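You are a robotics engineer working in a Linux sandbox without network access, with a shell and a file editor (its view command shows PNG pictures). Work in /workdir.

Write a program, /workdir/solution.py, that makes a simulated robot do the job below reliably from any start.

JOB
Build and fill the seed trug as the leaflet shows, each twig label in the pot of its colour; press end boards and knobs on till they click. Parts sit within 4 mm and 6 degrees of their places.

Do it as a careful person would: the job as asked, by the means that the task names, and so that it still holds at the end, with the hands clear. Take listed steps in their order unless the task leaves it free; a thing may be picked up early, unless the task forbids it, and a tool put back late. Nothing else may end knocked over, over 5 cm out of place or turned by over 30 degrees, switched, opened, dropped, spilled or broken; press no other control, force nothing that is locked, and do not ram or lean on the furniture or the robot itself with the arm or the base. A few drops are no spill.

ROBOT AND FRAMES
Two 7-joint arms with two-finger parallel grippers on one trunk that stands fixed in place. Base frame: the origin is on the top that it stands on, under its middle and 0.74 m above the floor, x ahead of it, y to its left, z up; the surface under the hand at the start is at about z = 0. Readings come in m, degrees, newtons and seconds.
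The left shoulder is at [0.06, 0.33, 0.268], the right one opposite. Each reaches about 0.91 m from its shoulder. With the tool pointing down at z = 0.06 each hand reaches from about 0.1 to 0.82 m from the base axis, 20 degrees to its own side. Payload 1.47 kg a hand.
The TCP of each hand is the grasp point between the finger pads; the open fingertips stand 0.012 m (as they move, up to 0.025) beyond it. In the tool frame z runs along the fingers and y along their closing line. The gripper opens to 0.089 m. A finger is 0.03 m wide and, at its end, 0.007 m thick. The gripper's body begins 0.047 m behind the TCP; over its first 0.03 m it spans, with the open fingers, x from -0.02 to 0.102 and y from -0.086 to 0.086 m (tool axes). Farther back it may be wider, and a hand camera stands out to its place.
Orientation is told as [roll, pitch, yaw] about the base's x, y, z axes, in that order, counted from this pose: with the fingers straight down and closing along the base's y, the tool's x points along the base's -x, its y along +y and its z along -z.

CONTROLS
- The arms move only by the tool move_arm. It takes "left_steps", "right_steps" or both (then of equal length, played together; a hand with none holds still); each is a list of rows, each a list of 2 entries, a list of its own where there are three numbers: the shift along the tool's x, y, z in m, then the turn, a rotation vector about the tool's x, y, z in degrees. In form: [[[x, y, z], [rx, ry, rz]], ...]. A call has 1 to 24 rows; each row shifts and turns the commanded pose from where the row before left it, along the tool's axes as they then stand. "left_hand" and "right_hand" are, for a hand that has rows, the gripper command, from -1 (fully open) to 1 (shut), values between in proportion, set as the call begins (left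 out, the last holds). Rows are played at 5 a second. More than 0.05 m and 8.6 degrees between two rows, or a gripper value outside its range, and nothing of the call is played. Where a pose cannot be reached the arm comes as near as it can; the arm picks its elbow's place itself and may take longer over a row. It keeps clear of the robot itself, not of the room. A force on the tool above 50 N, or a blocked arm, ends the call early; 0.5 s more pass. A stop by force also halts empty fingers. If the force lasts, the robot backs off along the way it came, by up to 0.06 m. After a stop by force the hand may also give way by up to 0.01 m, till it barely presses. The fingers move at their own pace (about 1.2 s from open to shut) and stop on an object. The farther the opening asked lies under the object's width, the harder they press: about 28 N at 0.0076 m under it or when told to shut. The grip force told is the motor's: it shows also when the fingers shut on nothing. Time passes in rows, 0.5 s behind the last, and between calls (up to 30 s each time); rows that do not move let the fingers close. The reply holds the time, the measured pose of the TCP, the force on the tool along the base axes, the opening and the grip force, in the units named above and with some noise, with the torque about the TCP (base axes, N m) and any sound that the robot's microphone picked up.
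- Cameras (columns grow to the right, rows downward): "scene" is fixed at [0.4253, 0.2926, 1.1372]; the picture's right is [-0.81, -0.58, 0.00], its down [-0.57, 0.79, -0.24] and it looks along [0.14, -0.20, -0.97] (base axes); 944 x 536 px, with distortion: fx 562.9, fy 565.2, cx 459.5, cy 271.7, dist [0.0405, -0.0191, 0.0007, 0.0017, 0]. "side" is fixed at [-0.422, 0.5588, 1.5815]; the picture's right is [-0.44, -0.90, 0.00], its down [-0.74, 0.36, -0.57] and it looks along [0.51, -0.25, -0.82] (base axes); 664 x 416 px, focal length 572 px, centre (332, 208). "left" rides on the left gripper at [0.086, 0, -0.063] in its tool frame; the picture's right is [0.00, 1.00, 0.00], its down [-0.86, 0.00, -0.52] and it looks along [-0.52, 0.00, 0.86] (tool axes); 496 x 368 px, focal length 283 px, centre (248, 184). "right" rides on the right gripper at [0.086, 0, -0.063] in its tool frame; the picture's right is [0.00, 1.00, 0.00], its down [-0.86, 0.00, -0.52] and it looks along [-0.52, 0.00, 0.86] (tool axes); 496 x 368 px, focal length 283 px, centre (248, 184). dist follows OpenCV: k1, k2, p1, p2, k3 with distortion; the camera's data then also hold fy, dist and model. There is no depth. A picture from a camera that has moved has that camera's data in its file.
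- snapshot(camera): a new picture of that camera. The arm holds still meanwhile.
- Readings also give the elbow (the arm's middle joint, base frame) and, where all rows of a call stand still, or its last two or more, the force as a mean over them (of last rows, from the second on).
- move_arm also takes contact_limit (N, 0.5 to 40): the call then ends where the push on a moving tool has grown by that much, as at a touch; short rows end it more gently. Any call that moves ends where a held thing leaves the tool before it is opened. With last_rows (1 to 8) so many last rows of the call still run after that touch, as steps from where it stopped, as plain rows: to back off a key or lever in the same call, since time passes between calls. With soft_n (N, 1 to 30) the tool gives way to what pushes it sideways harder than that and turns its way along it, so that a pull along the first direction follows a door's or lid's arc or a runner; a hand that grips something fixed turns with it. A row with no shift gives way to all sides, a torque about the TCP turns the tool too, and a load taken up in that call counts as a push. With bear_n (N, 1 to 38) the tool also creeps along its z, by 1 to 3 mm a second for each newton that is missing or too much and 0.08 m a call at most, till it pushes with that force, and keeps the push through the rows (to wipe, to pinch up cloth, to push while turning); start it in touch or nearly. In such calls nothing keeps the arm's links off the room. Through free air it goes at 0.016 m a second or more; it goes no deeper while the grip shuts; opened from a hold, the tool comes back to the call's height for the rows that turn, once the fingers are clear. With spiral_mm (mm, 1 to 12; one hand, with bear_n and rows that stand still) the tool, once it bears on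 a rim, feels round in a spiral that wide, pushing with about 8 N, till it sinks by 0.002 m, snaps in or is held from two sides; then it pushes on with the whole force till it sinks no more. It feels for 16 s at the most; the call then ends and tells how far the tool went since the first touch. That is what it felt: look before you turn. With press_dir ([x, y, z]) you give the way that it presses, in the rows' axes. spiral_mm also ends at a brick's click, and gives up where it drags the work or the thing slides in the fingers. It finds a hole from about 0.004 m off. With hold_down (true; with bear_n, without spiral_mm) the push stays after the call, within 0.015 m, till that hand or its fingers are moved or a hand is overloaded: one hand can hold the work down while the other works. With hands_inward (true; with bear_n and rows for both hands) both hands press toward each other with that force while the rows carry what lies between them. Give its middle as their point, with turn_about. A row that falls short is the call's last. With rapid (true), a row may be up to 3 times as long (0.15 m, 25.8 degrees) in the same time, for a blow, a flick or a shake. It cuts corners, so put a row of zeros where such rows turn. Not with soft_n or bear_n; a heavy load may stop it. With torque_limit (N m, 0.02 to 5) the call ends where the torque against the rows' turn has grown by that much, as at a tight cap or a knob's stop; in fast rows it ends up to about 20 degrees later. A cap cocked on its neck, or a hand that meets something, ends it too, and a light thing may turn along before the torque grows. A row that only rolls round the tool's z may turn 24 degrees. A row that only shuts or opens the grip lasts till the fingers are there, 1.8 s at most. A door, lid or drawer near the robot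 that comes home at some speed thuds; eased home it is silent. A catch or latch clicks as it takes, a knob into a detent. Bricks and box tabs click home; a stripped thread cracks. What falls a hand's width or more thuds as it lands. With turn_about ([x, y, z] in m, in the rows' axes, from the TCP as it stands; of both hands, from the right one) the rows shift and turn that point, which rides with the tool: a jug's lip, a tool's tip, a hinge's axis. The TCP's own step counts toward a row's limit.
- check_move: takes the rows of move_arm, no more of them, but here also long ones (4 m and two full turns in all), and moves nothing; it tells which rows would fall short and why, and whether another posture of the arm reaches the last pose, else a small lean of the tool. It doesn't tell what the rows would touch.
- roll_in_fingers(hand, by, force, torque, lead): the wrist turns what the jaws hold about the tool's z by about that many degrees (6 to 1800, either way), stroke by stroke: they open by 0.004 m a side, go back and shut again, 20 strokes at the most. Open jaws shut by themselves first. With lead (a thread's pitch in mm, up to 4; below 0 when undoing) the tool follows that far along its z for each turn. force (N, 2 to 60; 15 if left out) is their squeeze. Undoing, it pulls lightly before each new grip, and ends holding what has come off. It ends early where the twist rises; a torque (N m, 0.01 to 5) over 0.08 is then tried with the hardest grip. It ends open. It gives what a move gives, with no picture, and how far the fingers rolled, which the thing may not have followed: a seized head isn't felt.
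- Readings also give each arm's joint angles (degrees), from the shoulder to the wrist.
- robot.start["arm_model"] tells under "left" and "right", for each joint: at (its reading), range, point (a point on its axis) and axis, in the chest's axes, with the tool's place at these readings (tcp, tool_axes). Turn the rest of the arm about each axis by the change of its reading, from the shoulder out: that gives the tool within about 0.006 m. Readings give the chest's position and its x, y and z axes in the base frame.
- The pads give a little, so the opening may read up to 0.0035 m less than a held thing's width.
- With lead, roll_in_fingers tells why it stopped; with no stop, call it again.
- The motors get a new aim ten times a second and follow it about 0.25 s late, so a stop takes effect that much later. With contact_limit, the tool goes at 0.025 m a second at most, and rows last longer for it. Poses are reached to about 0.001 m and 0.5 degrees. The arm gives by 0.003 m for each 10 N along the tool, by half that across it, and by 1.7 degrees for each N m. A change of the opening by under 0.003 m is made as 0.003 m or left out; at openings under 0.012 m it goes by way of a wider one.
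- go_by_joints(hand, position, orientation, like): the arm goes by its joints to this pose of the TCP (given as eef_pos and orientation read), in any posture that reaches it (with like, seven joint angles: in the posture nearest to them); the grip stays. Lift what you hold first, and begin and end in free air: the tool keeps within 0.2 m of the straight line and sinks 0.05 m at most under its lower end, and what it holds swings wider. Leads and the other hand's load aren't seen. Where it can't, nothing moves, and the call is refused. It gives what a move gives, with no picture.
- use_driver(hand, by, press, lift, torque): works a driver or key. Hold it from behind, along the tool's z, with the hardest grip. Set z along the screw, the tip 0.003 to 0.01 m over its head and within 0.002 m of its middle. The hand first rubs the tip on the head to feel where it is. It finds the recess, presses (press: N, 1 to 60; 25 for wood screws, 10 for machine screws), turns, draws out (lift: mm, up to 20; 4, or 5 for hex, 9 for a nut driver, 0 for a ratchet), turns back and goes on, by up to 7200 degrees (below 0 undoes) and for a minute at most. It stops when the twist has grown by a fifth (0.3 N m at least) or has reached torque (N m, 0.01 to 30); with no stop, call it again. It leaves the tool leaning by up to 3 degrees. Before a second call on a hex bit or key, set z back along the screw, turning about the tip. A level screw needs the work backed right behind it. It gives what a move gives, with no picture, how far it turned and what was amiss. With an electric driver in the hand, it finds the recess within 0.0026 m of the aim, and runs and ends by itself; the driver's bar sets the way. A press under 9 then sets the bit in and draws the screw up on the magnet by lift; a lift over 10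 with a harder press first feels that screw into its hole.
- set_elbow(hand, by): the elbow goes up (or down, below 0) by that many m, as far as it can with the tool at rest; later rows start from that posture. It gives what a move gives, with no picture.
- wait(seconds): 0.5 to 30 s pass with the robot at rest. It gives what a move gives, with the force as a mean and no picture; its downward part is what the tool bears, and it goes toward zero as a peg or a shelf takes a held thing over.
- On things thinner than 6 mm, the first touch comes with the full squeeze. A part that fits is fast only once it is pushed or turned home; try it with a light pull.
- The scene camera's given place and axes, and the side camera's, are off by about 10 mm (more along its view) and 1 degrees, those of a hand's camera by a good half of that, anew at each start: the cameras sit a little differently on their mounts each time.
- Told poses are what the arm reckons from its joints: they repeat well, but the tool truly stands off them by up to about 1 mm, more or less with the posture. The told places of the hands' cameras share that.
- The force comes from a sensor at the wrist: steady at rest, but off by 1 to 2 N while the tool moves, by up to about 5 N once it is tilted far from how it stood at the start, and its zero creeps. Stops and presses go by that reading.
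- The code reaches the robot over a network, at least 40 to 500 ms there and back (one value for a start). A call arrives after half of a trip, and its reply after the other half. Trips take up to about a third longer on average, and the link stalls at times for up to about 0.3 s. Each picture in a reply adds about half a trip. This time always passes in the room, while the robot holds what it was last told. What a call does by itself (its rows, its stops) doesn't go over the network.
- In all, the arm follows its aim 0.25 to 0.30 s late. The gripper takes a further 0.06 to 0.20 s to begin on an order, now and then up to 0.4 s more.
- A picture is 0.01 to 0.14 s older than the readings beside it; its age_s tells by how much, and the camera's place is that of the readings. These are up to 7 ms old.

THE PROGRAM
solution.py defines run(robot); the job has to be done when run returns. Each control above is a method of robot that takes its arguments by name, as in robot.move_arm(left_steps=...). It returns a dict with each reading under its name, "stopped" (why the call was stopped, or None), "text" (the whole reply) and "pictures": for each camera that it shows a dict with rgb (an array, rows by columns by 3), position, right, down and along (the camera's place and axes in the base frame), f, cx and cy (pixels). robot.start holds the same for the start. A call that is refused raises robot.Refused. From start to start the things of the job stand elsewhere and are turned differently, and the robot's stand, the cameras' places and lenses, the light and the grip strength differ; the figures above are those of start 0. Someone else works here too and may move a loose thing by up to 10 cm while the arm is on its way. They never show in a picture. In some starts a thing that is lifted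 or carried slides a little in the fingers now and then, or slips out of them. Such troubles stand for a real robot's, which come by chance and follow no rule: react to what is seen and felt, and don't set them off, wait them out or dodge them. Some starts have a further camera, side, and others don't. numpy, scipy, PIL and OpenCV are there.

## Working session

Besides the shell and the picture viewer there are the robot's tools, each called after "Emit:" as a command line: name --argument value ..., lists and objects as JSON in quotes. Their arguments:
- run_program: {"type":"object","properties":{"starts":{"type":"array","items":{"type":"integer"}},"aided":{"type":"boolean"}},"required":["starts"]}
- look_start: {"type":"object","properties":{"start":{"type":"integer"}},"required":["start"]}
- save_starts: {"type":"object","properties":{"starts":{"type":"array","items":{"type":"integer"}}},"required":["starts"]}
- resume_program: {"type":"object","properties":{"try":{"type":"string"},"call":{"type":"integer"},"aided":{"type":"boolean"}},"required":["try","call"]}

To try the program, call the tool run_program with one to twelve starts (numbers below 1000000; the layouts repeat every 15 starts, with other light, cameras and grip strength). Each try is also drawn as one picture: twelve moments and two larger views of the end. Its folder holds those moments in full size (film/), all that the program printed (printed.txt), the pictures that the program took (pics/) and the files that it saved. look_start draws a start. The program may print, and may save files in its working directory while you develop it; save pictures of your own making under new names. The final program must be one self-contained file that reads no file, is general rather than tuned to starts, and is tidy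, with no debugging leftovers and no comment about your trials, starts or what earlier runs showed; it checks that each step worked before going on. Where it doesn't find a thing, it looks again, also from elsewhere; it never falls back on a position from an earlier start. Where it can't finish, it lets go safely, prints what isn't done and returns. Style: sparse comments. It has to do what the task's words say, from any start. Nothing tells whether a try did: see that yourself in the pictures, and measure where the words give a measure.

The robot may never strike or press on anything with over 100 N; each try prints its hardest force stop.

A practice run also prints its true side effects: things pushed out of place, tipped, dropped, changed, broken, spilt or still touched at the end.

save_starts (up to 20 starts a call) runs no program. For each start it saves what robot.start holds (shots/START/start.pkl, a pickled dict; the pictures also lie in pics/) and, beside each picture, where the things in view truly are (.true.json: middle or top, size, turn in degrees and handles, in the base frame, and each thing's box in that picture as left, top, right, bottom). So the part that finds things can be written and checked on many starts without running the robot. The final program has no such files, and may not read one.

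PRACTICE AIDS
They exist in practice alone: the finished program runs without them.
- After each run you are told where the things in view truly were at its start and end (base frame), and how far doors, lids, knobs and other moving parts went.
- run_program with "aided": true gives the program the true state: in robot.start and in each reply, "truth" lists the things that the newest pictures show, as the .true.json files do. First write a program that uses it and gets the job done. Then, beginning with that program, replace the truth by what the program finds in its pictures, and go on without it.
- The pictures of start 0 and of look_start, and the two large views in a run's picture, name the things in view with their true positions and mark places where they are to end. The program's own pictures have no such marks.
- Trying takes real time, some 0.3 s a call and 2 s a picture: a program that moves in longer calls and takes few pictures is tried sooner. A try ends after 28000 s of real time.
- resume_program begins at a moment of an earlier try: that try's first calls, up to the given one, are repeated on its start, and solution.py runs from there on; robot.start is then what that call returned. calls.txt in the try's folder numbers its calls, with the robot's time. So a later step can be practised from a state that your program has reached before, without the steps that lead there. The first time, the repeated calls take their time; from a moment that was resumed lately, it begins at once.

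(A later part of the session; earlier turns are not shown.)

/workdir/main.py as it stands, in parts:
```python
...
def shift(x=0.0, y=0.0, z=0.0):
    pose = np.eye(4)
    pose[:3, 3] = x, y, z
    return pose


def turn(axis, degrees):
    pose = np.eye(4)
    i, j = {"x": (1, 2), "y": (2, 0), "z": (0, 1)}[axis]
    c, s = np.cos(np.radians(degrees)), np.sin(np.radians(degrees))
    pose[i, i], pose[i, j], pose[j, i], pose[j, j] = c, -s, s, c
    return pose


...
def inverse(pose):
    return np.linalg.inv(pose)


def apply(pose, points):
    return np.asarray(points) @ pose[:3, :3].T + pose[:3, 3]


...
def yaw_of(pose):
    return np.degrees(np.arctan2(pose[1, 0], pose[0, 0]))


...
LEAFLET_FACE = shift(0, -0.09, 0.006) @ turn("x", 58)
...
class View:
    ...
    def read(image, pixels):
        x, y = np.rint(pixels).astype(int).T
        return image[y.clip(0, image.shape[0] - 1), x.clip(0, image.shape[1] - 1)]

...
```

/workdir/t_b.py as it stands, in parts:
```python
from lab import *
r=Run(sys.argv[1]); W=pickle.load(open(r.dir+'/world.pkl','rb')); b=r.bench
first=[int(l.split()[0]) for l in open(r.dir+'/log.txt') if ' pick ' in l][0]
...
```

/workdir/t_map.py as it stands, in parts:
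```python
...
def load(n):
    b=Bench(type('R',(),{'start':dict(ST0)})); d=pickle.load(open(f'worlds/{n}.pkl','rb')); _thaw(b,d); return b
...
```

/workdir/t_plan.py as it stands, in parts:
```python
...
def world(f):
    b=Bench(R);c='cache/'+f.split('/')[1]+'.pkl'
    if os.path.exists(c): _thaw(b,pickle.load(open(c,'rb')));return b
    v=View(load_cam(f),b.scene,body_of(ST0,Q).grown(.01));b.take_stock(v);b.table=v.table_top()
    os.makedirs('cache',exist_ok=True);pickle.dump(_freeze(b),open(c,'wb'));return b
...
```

View /workdir/start0/pics/000_scene.png

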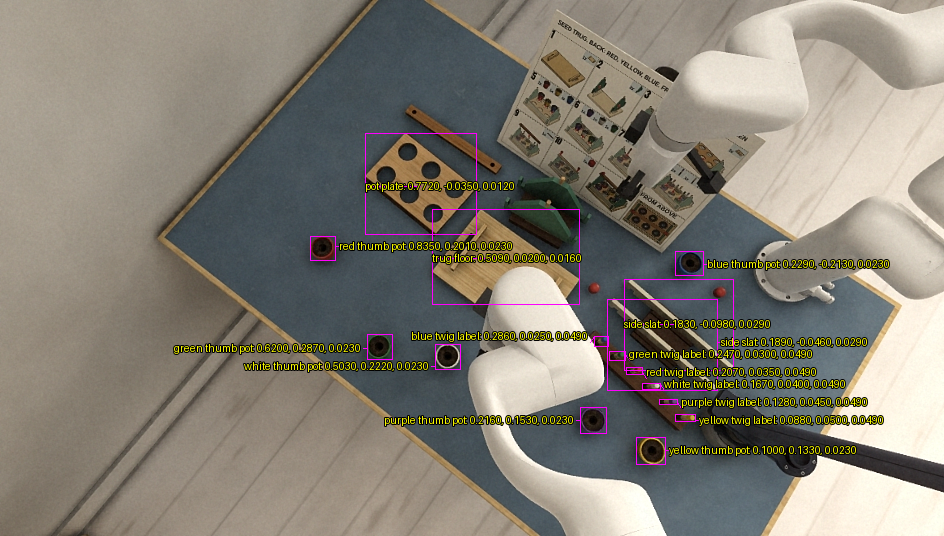

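```bash
cd /workdir && ls start0 start0/pics shots | head -60; ls runs | tail -30; cat dev/exp.py; cat dev/00_log.py | head -80
```

```text
shots:
0
1
10
11
12
13
14
2
3
4
5
6
7
8
9

start0:
pics

start0/pics:
000_left.json
000_left.png
000_right.json
000_right.png
000_scene.json
000_scene.png
000_side.json
000_side.png
030_start56
030_start57
031_start0
031_start10
031_start11
031_start13
031_start3
031_start4
031_start6
031_start9
032_start0
032_start10
032_start11
032_start13
032_start3
032_start4
032_start6
032_start9
033_start4
034_start13
035_start61
035_start62
035_start63
035_start65
035_start67
035_start68
035_start70
035_start72
035_start73
035_start74
_run=run; _Job=Job; _J=[]
def Job(r):
    _J.append(_Job(r)); return _J[0]
_wrap(_Job,'prepare',lambda s,r:_pickle.dump(_freeze(s.bench),open('world.pkl','wb')))
_wrap(_Job,'inspect',lambda s,r:'done')
def run(robot):
    try:
        _run(Spy(robot)); _J[0].bench.picture(); verdict()
    except Exception: print(_tb.format_exc()[-700:])
    dump(_J[0].bench)


# ======== development only
import time as _time, pickle as _pickle, traceback as _tb
_T0=_time.time()
def pz(p): return '(%.1f %.1f %.1f y%.1f l%.1f)'%(*(p[:3,3]*1e3),yaw_of(p),lean_of(p))
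def dz(a,b):
    d=untwist(inverse(a)@b); return '[%.1f %.1f %.1f | %.1f %.1f %.1f]'%(*(d[:3]*1e3),*np.degrees(d[3:]))
_LOG=[]; _TRUTH={}
def offsets(upto=10**9):
    """latest true offsets (mm, floor frame) of the parts that are near a seat"""
    last={}; fl=None
    for c in sorted(_TRUTH):
        if c>upto: break
        fl=next((t for t in _TRUTH[c] if t[0]=='trug floor'),fl)
        if not fl: continue
        F=inverse(flat(*fl[1][:2],0,fl[2]))
        for n,p,yaw,tilt in _TRUTH[c]:
            key=next((k for k in ('end board','slat','plate','thumb pot','label','handle','knob') if k in n and 'rack' not in n and 'holder' not in n),None)
            if not key or p is None: continue
            seats={'end board':[(x,0,74.5) for x in(105,-105)],'slat':[(0,y,32.5) for y in(70.2,-70.2)],'plate':[(0,0,35)],'thumb pot':[(*q,37) for q in POT_PLACES.values()],'label':[(*q,70) for q in POT_PLACES.values()],'handle':[(0,0,132)],'knob':[(x,0,148) for x in(105,-105)]}[key]
            d=apply(F,p)*1e3-np.array(seats); k=np.linalg.norm(d,axis=1).argmin()
            if np.linalg.norm(d[k])<15: last[key,k]=(c,n,d[k],tilt)
    return last
def verdict():
    L=offsets()
    if not L: return
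    o=[]
    for key in ('end board','slat','plate','thumb pot','label','handle','knob'):
        V=[v for (k,_),v in L.items() if k==key]
        o.append('%s x%d'%(key[-5:].strip(),len(V))+(' %.1f/%.0f'%(max(np.linalg.norm(v[2]) for v in V),max(v[3] or 0 for v in V)) if V else ''))
    print('TRUE',', '.join(o))
def log(*a):
    _LOG.append('%3d %s'%(Spy.calls,' '.join(map(str,a))))
    if len(_LOG)%20==0: flush()
def flush(): open('log.txt','w').write('\n'.join(_LOG)+'\n')
class Spy:
    calls=0; pics=[]
    def __init__(s,r): s.r=r; s.start=r.start; s.Refused=r.Refused
    def __getattr__(s,m):
        def f(**k):
            Spy.calls+=1
            try: o=getattr(s.r,m)(**k)
            except s.Refused as e: log('REFUSED',m,e); raise
            if m=='snapshot':
                T=o.get('truth') or []; T=T['things'] if isinstance(T,dict) else T
                _TRUTH[Spy.calls]=[(t['name'],t.get('centre') or t.get('top'),t.get('yaw'),t.get('tilt')) for t in T]; return o
            h=k.get('hand') or ('left' if 'left_steps' in k else 'right')
            if m=='check_move': log('check',o['text']); return o
            extra=[l for l in o['text'].split('\n') if not l.startswith(('left_','right_','time','chest','left joints','right joints','stops so'))]
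            log('  .',m[:4],h[0],len(k.get(h+'_steps',[])),' '.join(f'{a[:5]}={b:.2g}' for a,b in k.items() if isinstance(b,(int,float))),'t%.0f'%o['time'],
                (np.array(o[h+'_eef_pos'])*1e3).round(1).tolist(),'F',o[h+'_ft_force'],'w%.1f'%(o[h+'_grip_width']*1e3),'q',np.round(o[h+'_joint angles']).astype(int).tolist(),'miss%.0f'%abs(np.subtract(k['like'],o[h+'_joint angles'])).max() if 'like' in k else '',' | '.join(extra).replace('the force on the tool changed by as much as was asked; the commanded pose now lies on the row\'s line, as far along as the tool got','TOUCH')[:300])
            return o
        return f
def _draw(view,things,S=2):
    im=cv2.resize((255*(view.rgb/255)**.75).astype(np.uint8),None,fx=S,fy=S,interpolation=cv2.INTER_CUBIC)
    for t in things:
        e,o=view.visible_edges(t,solids(things,t))
        for u,k in zip((view.project(e['point'])+.5)*S-.5,o):
            cv2.circle(im,(int(round(u[0])),int(round(u[1]))),1,(255,0,255) if k else (0,255,255),-1)
    return im
def _freeze(bench):
    return dict(things=[(t.shape.name,t.pose,t.colour,bench.things.index(t.carrier) if t.carrier in bench.things else -1,t.tints) for t in bench.things],
        cams={h.name:(h.camera.pose,h.camera.table) for h in bench.hands}|{'scene':(bench.scene.pose,bench.scene.table)},
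        held={h.name:(bench.things.index(h.held),h.grip,h.held_width) for h in bench.hands if h.held},grasps={h.name:dict(vars(h.grasp)) for h in bench.hands if h.held},berth=bench.berth,
        state={k:v for k,v in bench.state.items() if k not in('pictures','truth','text')})
def _thaw(bench,d):
    shapes={s.name:s for s in (FLOOR,END,SLAT,PLATE,HANDLE,POT,LABEL,KNOB,END_RACK,SLAT_RACK,HOLDER,LEAFLET)}
    bench.things=[Thing(shapes[n],p) for n,p,*_ in d['things']]
    for t,(n,p,c,k,ti) in zip(bench.things,d['things']):
        t.colour,t.tints=c,list(ti)
        if k>=0: t.rest_on(bench.things[k])
    for h in bench.hands:
        h.camera.pose,h.camera.table=d['cams'][h.name]
        h.held=None
        if h.name in d['held']: k,h.grip,h.held_width=d['held'][h.name]; h.held=bench.things[k]
        if h.name in d.get('grasps',{}): g=d['grasps'][h.name]; h.grasp=next((x for x in GRASPS[h.held.shape]+FALLEN_GRASPS[h.held.shape] if np.allclose(x.entry,g['entry']) and x.wide==g['wide']),GRASPS[h.held.shape][0])
    bench.scene.pose,bench.scene.table=d['cams']['scene']; bench.berth=d['berth']
_SNAPS={}
_pic=Bench.picture
```

```bash
cd /workdir && sed -n 80,140p dev/00_log.py; ls runs/035_start61 runs/035_start61/pics | head -40; ls worlds; cat shots/0/pics/*scene*.true.json | head -c 3000
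```

```text
_pic=Bench.picture
def _picture(self,hand=None):
    v=_pic(self,hand); v.call=Spy.calls; v.name=hand.name if hand else 'scene'
    _SNAPS[Spy.calls]=(v.name,_freeze(self)); log('PIC',v.name); return v
Bench.picture=_picture
def _wrap(cls,name,show):
    f=getattr(cls,name)
    def g(self,*a,**k):
        t=_time.process_time(); r=f(self,*a,**k); m=show(self,r,*a,**k)
        if m: log(name,m,'cpu%.1f'%(_time.process_time()-t))
        return r
    setattr(cls,name,g)
_wrap(Bench,'find_again',lambda s,r,t,*a,**k:f'{t} {r} {pz(t.pose)}')
_wrap(Bench,'take_stock',lambda s,r,*v:s.missing() and 'missing '+str([m.name for m in s.missing()]))
_wrap(Bench,'calibrate',lambda s,r,v:f'{bool(r)} '+' '.join(dz(np.eye(4),c.pose) for c in [h.camera for h in s.hands]+[s.scene])+' nudges '+' '.join(dz(np.eye(4),x.nudge) for x in r or []))
_wrap(Hand,'route',lambda s,r,g,t:t and r is None and 'NONE')
_wrap(Hand,'explore',lambda s,r,*a:f'{r and len(r)}')
def dump(bench):
    flush(); _pickle.dump(_TRUTH,open('truth.pkl','wb')); _pickle.dump((_SNAPS,_freeze(bench)),open('snaps.pkl','wb'))
    print('real %.0f s cpu %.0f s'%(_time.time()-_T0,_time.process_time()))
_wrap(Bench,'adjust',lambda s,r,v:' '.join(dz(np.eye(4),c.pose) for c in [h.camera for h in s.hands]+[s.scene])+' sup '+' '.join('%.2f'%support([x],s.things,s.things)[0] for x in v))
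_wrap(Bench,'make_sure_of',lambda s,r,sh:f'{sh.name} {pz(s.all_of(sh)[0].pose)}')
_sh=Job.sight_held
def _sh2(s,hand,eyes=None,carrier=None):
    f=carrier.pose if carrier else None;v=_sh(s,hand,eyes,carrier);T=s.bench.things
    log('HELD',hand.held,'slide',dz(np.eye(4),hand.grip@hand.grasp.pose),'sup',[np.round(support([x],[hand.held],T),2).tolist() for x in v],*(['carrier',dz(f,carrier.pose),[np.round(support([x],carrier.with_load(),T),2).tolist() for x in v]] if carrier else []));return v
Job.sight_held=_sh2
_wrap(Job,'plan_for',lambda s,r,t,p:'NONE' if not r else f'{r[0].thing} {r[0].hand.name} tilt {180-lean_of(r[0].grasp.pose):.0f} cost {r[0].cost:.1f} {pz(r[0].thing.pose)} '+('' if r[1] is p else 'VIA '+pz(r[1].pose)))
_wrap(Job,'meeting',lambda s,r,g,p:f'{g.name[0]} {pz(r[1].take.part)} c{r[1].cost:.1f} d{apart(r[1].take.tool,g.arm.tool(r[0])[0])*1e3:.0f}' if r else 'NONE')
_wrap(Job,'post_watcher',lambda s,r,*a:len(r)<2 and 'NOWATCH')
_wrap(Job,'insert',lambda s,r,h,p,e:'LEFT '+dz(s.tool_for(h,p),h.pose))
_wrap(Bench,'spot',lambda s,r,t,v,*a:f'{t} n{len(v)} %.2f %s %s'%(r[0],pz(r[1]),r[2]))
_fits=Place.fits
def _fits2(s,t,*a):
    r=_fits(s,t,*a)
    if apart(s.pose,t.pose)<.03: log('FITS',t,r,dz(nearest_turn(s.pose,t.shape,t.pose),t.pose))
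    return r
Place.fits=_fits2
_print=print
def _say(*a):
    log('SAY',*a)
    if a!=_say.last: _print(Spy.calls,*a)
    _say.last=a
_say.last=None
runs/035_start61:
calls.txt
film
film.png
log.txt
pics
printed.txt
snaps.pkl
solution.py
truth.pkl
world.pkl

runs/035_start61/pics:
000_left.json
000_left.png
000_right.json
000_right.png
000_scene.json
000_scene.png
000_side.json
000_side.png
009_scene.json
009_scene.png
013_right.json
013_right.png
017_left.json
017_left.png
020_left.json
020_left.png
023_left.json
023_left.png
025_right.json
025_right.png
028_right.json
028_right.png
034_right.json
034_right.png
037_right.json
037_right.png
040_left.json
0.pkl
1.pkl
10.pkl
11.pkl
12.pkl
13.pkl
14.pkl
2.pkl
3.pkl
4.pkl
5.pkl
6.pkl
7.pkl
8.pkl
9.pkl
{"time_s": 0.0, "things": [{"name": "trug floor", "centre": [0.509, 0.02, 0.016], "size": [0.25, 0.168, 0.032], "yaw": 0.0, "tilt": 0, "foot_top_z": [0.0, 0.032], "box": [432, 209, 579, 304]}, {"name": "side slat", "centre": [0.189, -0.046, 0.029], "size": [0.246, 0.008, 0.034], "yaw": 174.0, "tilt": 0, "foot_top_z": [0.012, 0.046], "box": [607, 299, 717, 390]}, {"name": "side slat", "centre": [0.183, -0.098, 0.029], "size": [0.246, 0.008, 0.034], "yaw": 174.0, "tilt": 0, "foot_top_z": [0.012, 0.046], "box": [624, 279, 733, 370]}, {"name": "pot plate", "centre": [0.772, -0.035, 0.012], "size": [0.198, 0.13, 0.006], "yaw": 177.0, "tilt": 0, "foot_top_z": [0.009, 0.015], "box": [365, 133, 476, 234]}, {"name": "red thumb pot", "centre": [0.835, 0.201, 0.023], "size": [0.047, 0.047, 0.046], "yaw": 154.0, "tilt": 0, "foot_top_z": [0.0, 0.047], "box": [310, 236, 335, 260]}, {"name": "red twig label", "centre": [0.207, 0.035, 0.049], "size": [0.009, 0.009, 0.088], "yaw": 173.0, "tilt": 0, "foot_top_z": [0.005, 0.093], "box": [626, 367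, 642, 374]}, {"name": "yellow thumb pot", "centre": [0.1, 0.133, 0.023], "size": [0.047, 0.047, 0.046], "yaw": -73.0, "tilt": 0, "foot_top_z": [0.0, 0.047], "box": [636, 437, 665, 464]}, {"name": "yellow twig label", "centre": [0.088, 0.05, 0.049], "size": [0.009, 0.009, 0.088], "yaw": 173.0, "tilt": 0, "foot_top_z": [0.005, 0.093], "box": [675, 414, 695, 421]}, {"name": "blue thumb pot", "centre": [0.229, -0.213, 0.023], "size": [0.047, 0.047, 0.046], "yaw": -89.0, "tilt": 0, "foot_top_z": [0.0, 0.047], "box": [675, 251, 703, 275]}, {"name": "blue twig label", "centre": [0.286, 0.025, 0.049], "size": [0.009, 0.009, 0.088], "yaw": 173.0, "tilt": 0, "foot_top_z": [0.005, 0.093], "box": [594, 336, 608, 346]}, {"name": "purple thumb pot", "centre": [0.216, 0.153, 0.023], "size": [0.047, 0.047, 0.046], "yaw": 89.0, "tilt": 0, "foot_top_z": [0.0, 0.047], "box": [580, 407, 606, 433]}, {"name": "purple twig label", "centre": [0.128, 0.045, 0.049], "size": [0.009, 0.009, 0.088], "yaw": 173.0, "tilt": 0, "foot_top_z": [0.005, 0.093], "box": [659, 399, 677, 404]}, {"name": "white thumb pot", "centre": [0.503, 0.222, 0.023], "size": [0.047, 0.047, 0.046], "yaw": 51.0, "tilt": 0, "foot_top_z": [0.0, 0.047], "box": [435, 344, 460, 369]}, {"name": "white twig label", "centre": [0.167, 0.04, 0.049], "size": [0.009, 0.009, 0.088], "yaw": 173.0, "tilt": 0, "foot_top_z": [0.005, 0.093], "box": [642, 383, 660, 389]}, {"name": "green thumb pot", "centre": [0.62, 0.287, 0.023], "size": [0.047, 0.047, 0.046], "yaw": 168.0, "tilt": 0, "foot_top_z": [0.0, 0.047], "box": [367, 334, 392, 359]}, {"name": "green twig label", "centre": [0.247, 0.03, 0.049], "size": [0.009, 0.009, 0.088], "yaw": 173.0, "tilt": 0, "foot_top_z": [0.005, 0.093], "box": [609, 351, 625, 360]}]}
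```

```bash
cd /workdir && cat t_v.py; cat > t_leaf.py <<'EOF'
import glob,json,pickle,re,sys
exec(open('main.py').read())
from PIL import Image
tiles={}
for d in sorted(glob.glob('runs/03[0-5]_start*'),reverse=True):
    n=int(d.split('start')[1])%15
    if n in tiles: continue
    try: W=pickle.load(open(d+'/world.pkl','rb'))
    except Exception: continue
    L=next(t[1] for t in W['things'] if t[0]=='leaflet')
    best=None
    for j in sorted(glob.glob(d+'/pics/*.json')):
        if 'true' in j or 'side' in j: continue
        name=j.split('_')[-1][:-5]
        P=json.load(open(j))
        T=shift(*P['position']); T[:3,:3]=np.transpose([P['right'],P['down'],P['along']]); T=T@W['cams'][name][0]
        u,v=np.meshgrid(np.linspace(-.215,.215,516),np.linspace(.3,0,360))
        pts=apply(L@LEAFLET_FACE,np.stack([u,v,0*u],-1))
        c=apply(inverse(T),pts); 
        if c[...,2].min()<.05: continue
        px=c[...,:2]/c[...,2:]*P['f']+[P['cx'],P['cy']]
        size=(944,536) if name=='scene' else (496,368)
        fr=((px>0)&(px<size)).all(-1).mean()
        area=np.cross(px[0,-1]-px[0,0],px[-1,0]-px[0,0])
        s=fr**6*area
        if best is None or s>best[0]: best=(s,j,px)
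    im=np.array(Image.open(best[1][:-5]+'.png').convert('RGB'))
    t=cv2.remap(im,best[2].astype(np.float32),None,cv2.INTER_CUBIC)
    t=(255*(t/np.percentile(t,95)).clip(0,1)**.8).astype(np.uint8)
    cv2.putText(t,str(n),(5,355),0,1,(255,0,255),2)
    tiles[n]=t
print(sorted(tiles))
T=[tiles[k] for k in sorted(tiles)]
while len(T)%4: T.append(0*T[0])
Image.fromarray(np.vstack([np.hstack(T[i:i+4]) for i in range(0,len(T),4)])).save('v/leaf.png')
EOF
python3 t_leaf.py 2>&1 | tail -3
```

```text
"""t_v.py RUN call[:after] ...  overlays the belief (at that call, or at a later picture) on the pictures"""
from lab import *
r=Run(sys.argv[1]); ims=[]; S=float(os.environ.get('S',1.3))
for c in sys.argv[2:]:
    c,_,w=c.partition(':'); v=r.view(int(c),w if w=='final' else int(w) if w and w!='x' else None)
    ims.append(draw(v,[] if w=='x' else r.bench.things,1.0 if v.size[0]>600 else S))
sheet(ims,'v/a.png',cols=int(os.environ.get('C',2)) if len(ims)>1 else 1)
/workdir/t_leaf.py:24: DeprecationWarning: Arrays of 2-dimensional vectors are deprecated. Use arrays of 3-dimensional vectors instead. (deprecated in NumPy 2.0)
  area=np.cross(px[0,-1]-px[0,0],px[-1,0]-px[0,0])
[0, 1, 2, 3, 4, 5, 6, 7, 8, 9, 10, 11, 12, 13, 14]
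```

View /workdir/v/leaf.png

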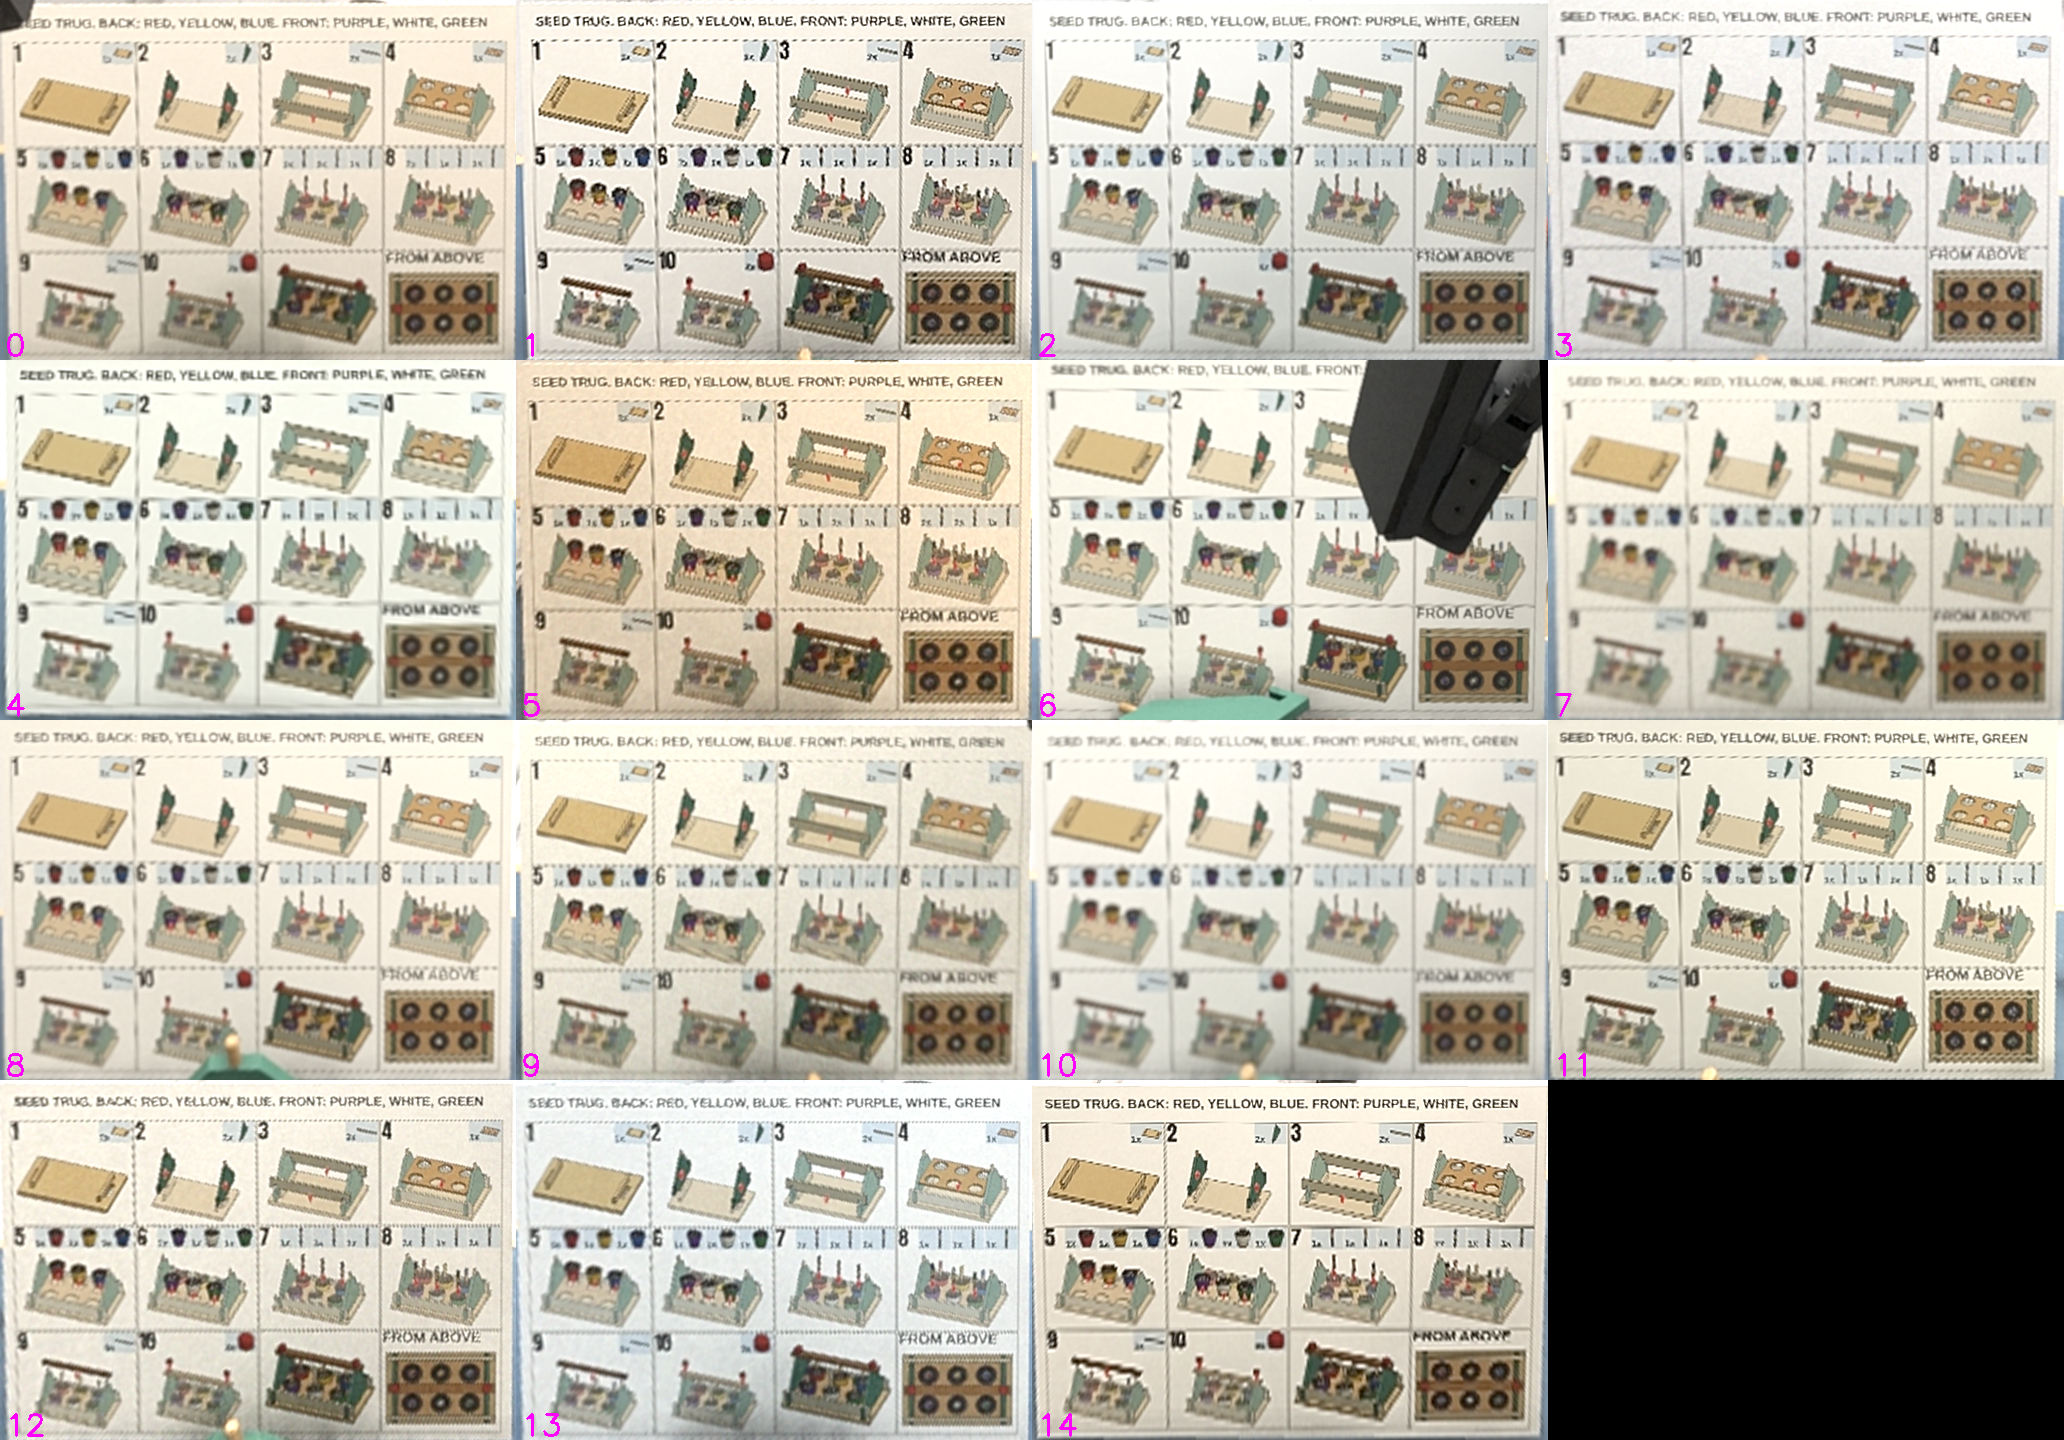

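```bash
cd /workdir && cat > t_fl.py <<'EOF'
import glob,json,pickle
exec(open('main.py').read())
for n in range(15):
    W=pickle.load(open(f'worlds/{n}.pkl','rb'))
    L=next(t[1] for t in W['things'] if t[0]=='leaflet'); F=next(t[1] for t in W['things'] if t[0]=='floor')
    tr=None
    for j in glob.glob(f'shots/{n}/pics/*.true.json'):
        for t in json.load(open(j))['things']:
            if t['name']=='trug floor': tr=t
    back=L[:3,1]+[1,0,0]
    mine=yaw_of(F) if F[:3,1]@back>0 else (yaw_of(F)+360)%360-180
    print(n,'truth',tr and (tr['centre'][:2],tr['yaw']),'mine %.0f'%mine,'leaflet',L[:2,3].round(2),'%.0f'%yaw_of(L), 'bearing from floor %.0f'%np.degrees(np.arctan2(*(L[:2,3]-F[:2,3])[::-1])))
EOF
python3 t_fl.py
```

```text
0 truth ([0.509, 0.02], 0.0) mine 180 leaflet [ 0.49 -0.3 ] 180 bearing from floor -93
1 truth ([0.496, 0.037], 174.0) mine 174 leaflet [ 0.49 -0.3 ] -180 bearing from floor -91
2 truth ([0.487, 0.025], -178.0) mine -178 leaflet [ 0.48 -0.31] 180 bearing from floor -92
3 truth ([0.456, 0.104], -88.0) mine -88 leaflet [ 0.49 -0.3 ] -180 bearing from floor -85
4 truth ([0.475, 0.032], -179.0) mine -179 leaflet [ 0.5 -0.3] -179 bearing from floor -85
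5 truth ([0.425, -0.017], -3.0) mine -3 leaflet [0.4  0.31] 1 bearing from floor 95
6 truth ([0.488, 0.125], -172.0) mine -172 leaflet [ 0.51 -0.3 ] -179 bearing from floor -87
7 truth ([0.444, 0.221], -27.0) mine 153 leaflet [ 0.49 -0.3 ] -180 bearing from floor -85
8 truth ([0.59, 0.025], 180.0) mine 180 leaflet [ 0.59 -0.3 ] -180 bearing from floor -90
9 truth ([0.491, 0.013], 178.0) mine 178 leaflet [ 0.49 -0.3 ] -179 bearing from floor -91
10 truth ([0.486, 0.111], -74.0) mine -74 leaflet [ 0.49 -0.3 ] -180 bearing from floor -89
11 truth ([0.434, -0.115], -106.0) mine -106 leaflet [0.41 0.29] -0 bearing from floor 93
12 truth ([0.478, 0.02], -178.0) mine -178 leaflet [ 0.49 -0.31] -180 bearing from floor -88
13 truth ([0.602, 0.011], 178.0) mine 178 leaflet [ 0.59 -0.3 ] 180 bearing from floor -92
14 truth ([0.49, 0.181], 116.0) mine -64 leaflet [ 0.49 -0.3 ] 180 bearing from floor -90
```

```bash
cd /workdir && cat > t_fl2.py <<'EOF'
import glob,json,pickle,re,sys
exec(open('main.py').read())
from PIL import Image
tiles={}
for d in sorted(glob.glob('runs/03[0-5]_start*'),reverse=True):
    n=int(d.split('start')[1])%15
    if n in tiles: continue
    try: W=pickle.load(open(d+'/world.pkl','rb'))
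    except Exception: continue
    F=next(t[1] for t in W['things'] if t[0]=='floor')
    if n in (0,7,14): F=F@turn('z',180)
    best=None
    for j in sorted(glob.glob(d+'/pics/0[0-4]*.json')):
        if 'true' in j or 'side' in j or 'scene' in j: continue
        name=j.split('_')[-1][:-5]
        P=json.load(open(j))
        T=shift(*P['position']); T[:3,:3]=np.transpose([P['right'],P['down'],P['along']]); T=T@W['cams'][name][0]
        u,v=np.meshgrid(np.linspace(-.135,.135,486),np.linspace(.094,-.094,338))
        pts=apply(F,np.stack([u,v,0*u+.014],-1))
        c=apply(inverse(T),pts); 
        if c[...,2].min()<.05: continue
        px=c[...,:2]/c[...,2:]*P['f']+[P['cx']-.5,P['cy']-.5]
        fr=((px>0)&(px<(496,368))).all(-1).mean()
        a,b=px[0,-1]-px[0,0],px[-1,0]-px[0,0]
        s=fr**10*(a[0]*b[1]-a[1]*b[0])*(-T[2,2])**2
        if best is None or s>best[0]: best=(s,j,px)
    im=np.array(Image.open(best[1][:-5]+'.png').convert('RGB'))
    t=cv2.remap(im,best[2].astype(np.float32),None,cv2.INTER_CUBIC).astype(float)
    t=(170*(t/np.median(t[100:240,120:360],(0,1)))**1.6).clip(0,255).astype(np.uint8)
    cv2.putText(t,str(n),(5,30),0,1,(255,0,255),2)
    tiles[n]=t
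T=[tiles[k] for k in sorted(tiles)]
T.append(np.median(T,0).astype(np.uint8))
Image.fromarray(np.vstack([np.hstack(T[i:i+4]) for i in range(0,len(T),4)])).save('v/fl.png')
EOF
python3 t_fl2.py 2>&1 | tail -3
```

```text
    im=np.array(Image.open(best[1][:-5]+'.png').convert('RGB'))
                           ~~~~^^^
TypeError: 'NoneType' object is not subscriptable
```

```bash
cd /workdir && sed -i "s/if c\[...,2\].min()<.05: continue/if c[...,2].min()<.03: continue/; s#/pics/0\[0-4\]\*.json#/pics/0[0-4]*.json#" t_fl2.py && sed -i "s/    im=np.array(Image.open(best\[1\]/    if best is None: print('none',d); continue\n    im=np.array(Image.open(best[1]/" t_fl2.py && python3 t_fl2.py 2>&1 | tail
```

```text
none runs/033_start4
```

View /workdir/v/fl.png

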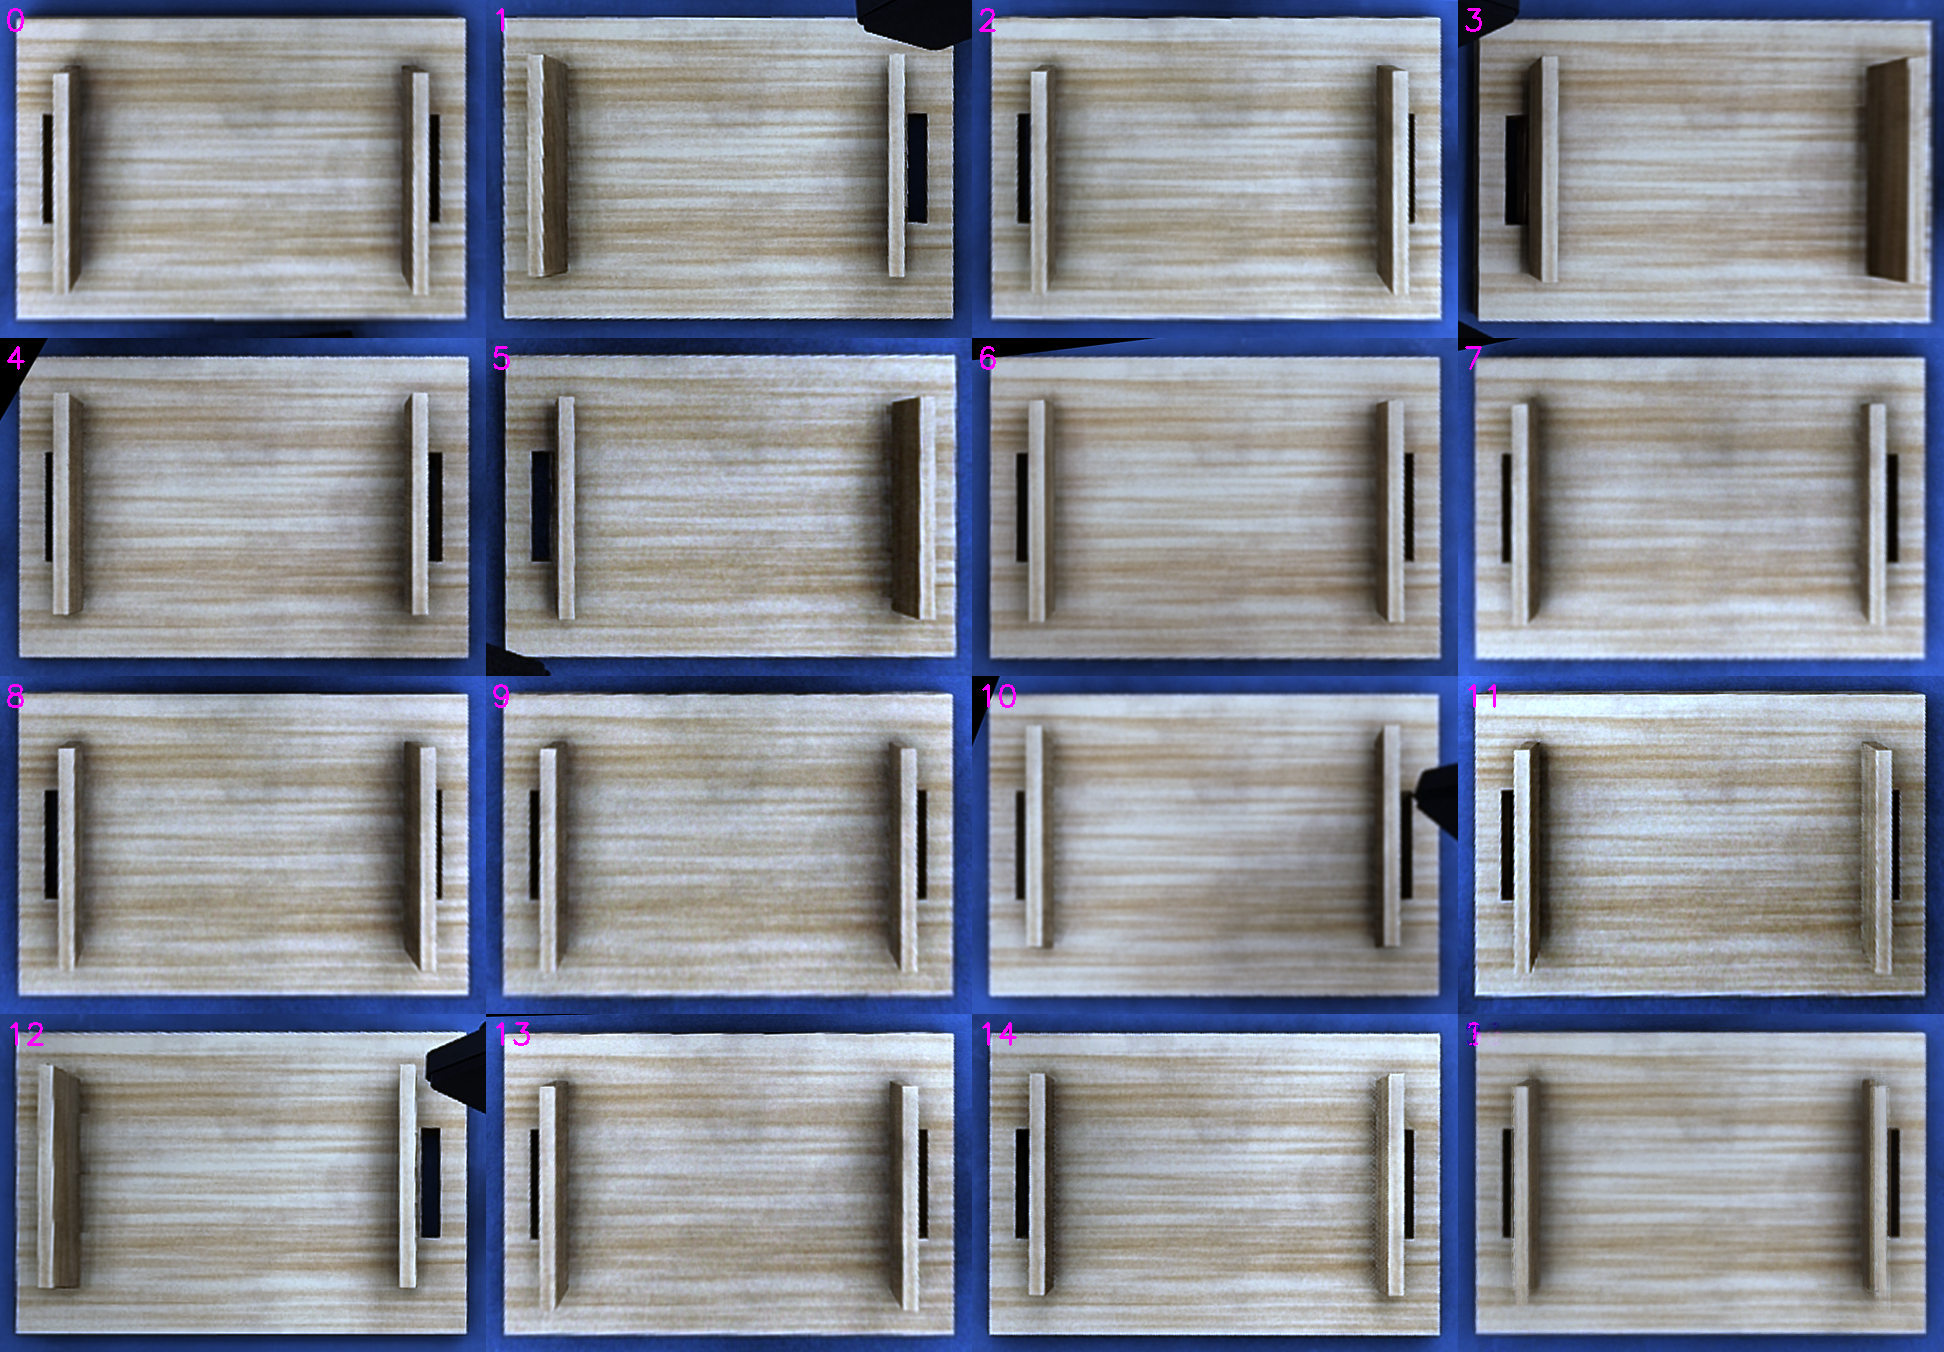

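```bash
cd /workdir && cat lab.py | head -60; ls -d runs/0[23]*_start* | wc -l; ls runs/0[23]*_start*/world.pkl | wc -l
```

```text
import sys,time,json,glob,pickle,os
exec(open('/workdir/main.py').read()); exec(open('/workdir/dev/00_log.py').read())
from PIL import Image
from tools import load_cam,sheet
ST0=pickle.load(open('/workdir/shots/0/start.pkl','rb'))
def body_of(st,q=None):
    out=[MAST]
    for h in HANDS:
        arm=Arm(st['arm_model'][h],st['chest position'])
        j=st[h+'_joint angles'] if q is None else q[h]
        out+=arm.links(j)+[arm.column,hand_boxes(FULL_OPENING).at(arm.tool(j))]
    return join(out)
def draw(view,things,S=1.0,crop=None,gamma=0.75,body=False):
    im=cv2.resize((255*(view.rgb/255)**gamma).astype(np.uint8),None,fx=S,fy=S,interpolation=cv2.INTER_CUBIC)
    if body:
        m=cv2.resize(view.free_of(view.body),im.shape[1::-1],interpolation=cv2.INTER_NEAREST)
        im[cv2.morphologyEx(m,cv2.MORPH_GRADIENT,np.ones((2,2)))>0]=(255,255,0)
    for t in things:
        e,o=view.visible_edges(t,solids(things,t))
        for u,k in zip((view.project(e['point'])+.5)*S-.5,o):
            cv2.circle(im,(int(round(u[0])),int(round(u[1]))),int(S>=1.9),(255,0,255) if k else (0,255,255),-1)
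    if crop: im=im[max(0,int(crop[1]*S)):int(crop[3]*S),max(0,int(crop[0]*S)):int(crop[2]*S)]
    return im
class Run:
    """Replays the pictures of a run offline."""
    class Refused(Exception): pass
    def __init__(s,name):
        s.dir=glob.glob(f'/workdir/runs/{name}*')[0]; s.snaps,s.final=pickle.load(open(s.dir+'/snaps.pkl','rb')); s.start=ST0
        s.files=sorted(f for f in glob.glob(s.dir+'/pics/*.png') if not os.path.basename(f).startswith('000'))
        s.files.sort(key=lambda f:int(os.path.basename(f).split('_')[0])); s.calls=sorted(s.snaps); s.files=s.files[-len(s.calls):]; s.bench=Bench(s)
    def snapshot(s,camera): return {'pictures':{camera:load_cam(s.files[s.calls.index(s.call)])}}
    def view(s,call,world=None):
        s.call=call; name,d=s.snaps[call]; b=s.bench
        if world!='keep': _thaw(b,d if world is None else s.final if world=='final' else s.snaps[world][1])
        b.state=d['state']
        return _pic(b,next((h for h in b.hands if h.name==name),None))
def residuals(pairs,things,round_=False,reach=2.5):
    """pairs: (view,thing). Prints the median outward miss (mm) of each edge."""
    G={}
    for v,t in pairs:
        e,o=v.visible_edges(t,solids(things,t))
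        if not len(e): continue
        px,n,w=v.match(e,o,reach); d=np.linalg.norm(e['point']-v.eye,axis=1)
        m=((px-v.project(e['point']))*n).sum(1)*d/v.lens[0,0]*1e3; l=placed(e,inverse(t.pose))
        for q,al,f,oo,mm,ww,dd in zip(l['point']*1e3,l['along'],l['faces'],o,m,w,d):
            if ww<.3 or dd>.4: continue
            if round_: key=('ring' if abs(al[2])<.01 else 'side',round(float(q[2]),1),round(float(np.hypot(*q[:2])),1),'out' if oo else 'in')
            else: key=tuple('*' if abs(a)>.1 else str(round(abs(x) if i<2 else x,1)) for i,(x,a) in enumerate(zip(q,al)))+('out' if oo else 'in',)
            G.setdefault(key,[]).append(mm)
    for k in sorted(G):
        if len(G[k])>=10: print(k,len(G[k]),'%.2f ±%.2f'%(np.median(G[k]),1.5*np.median(abs(G[k]-np.median(G[k])))),end=' ; ')
    print()
__all__=[k for k in list(globals()) if not k.startswith('__')]
68
63
```

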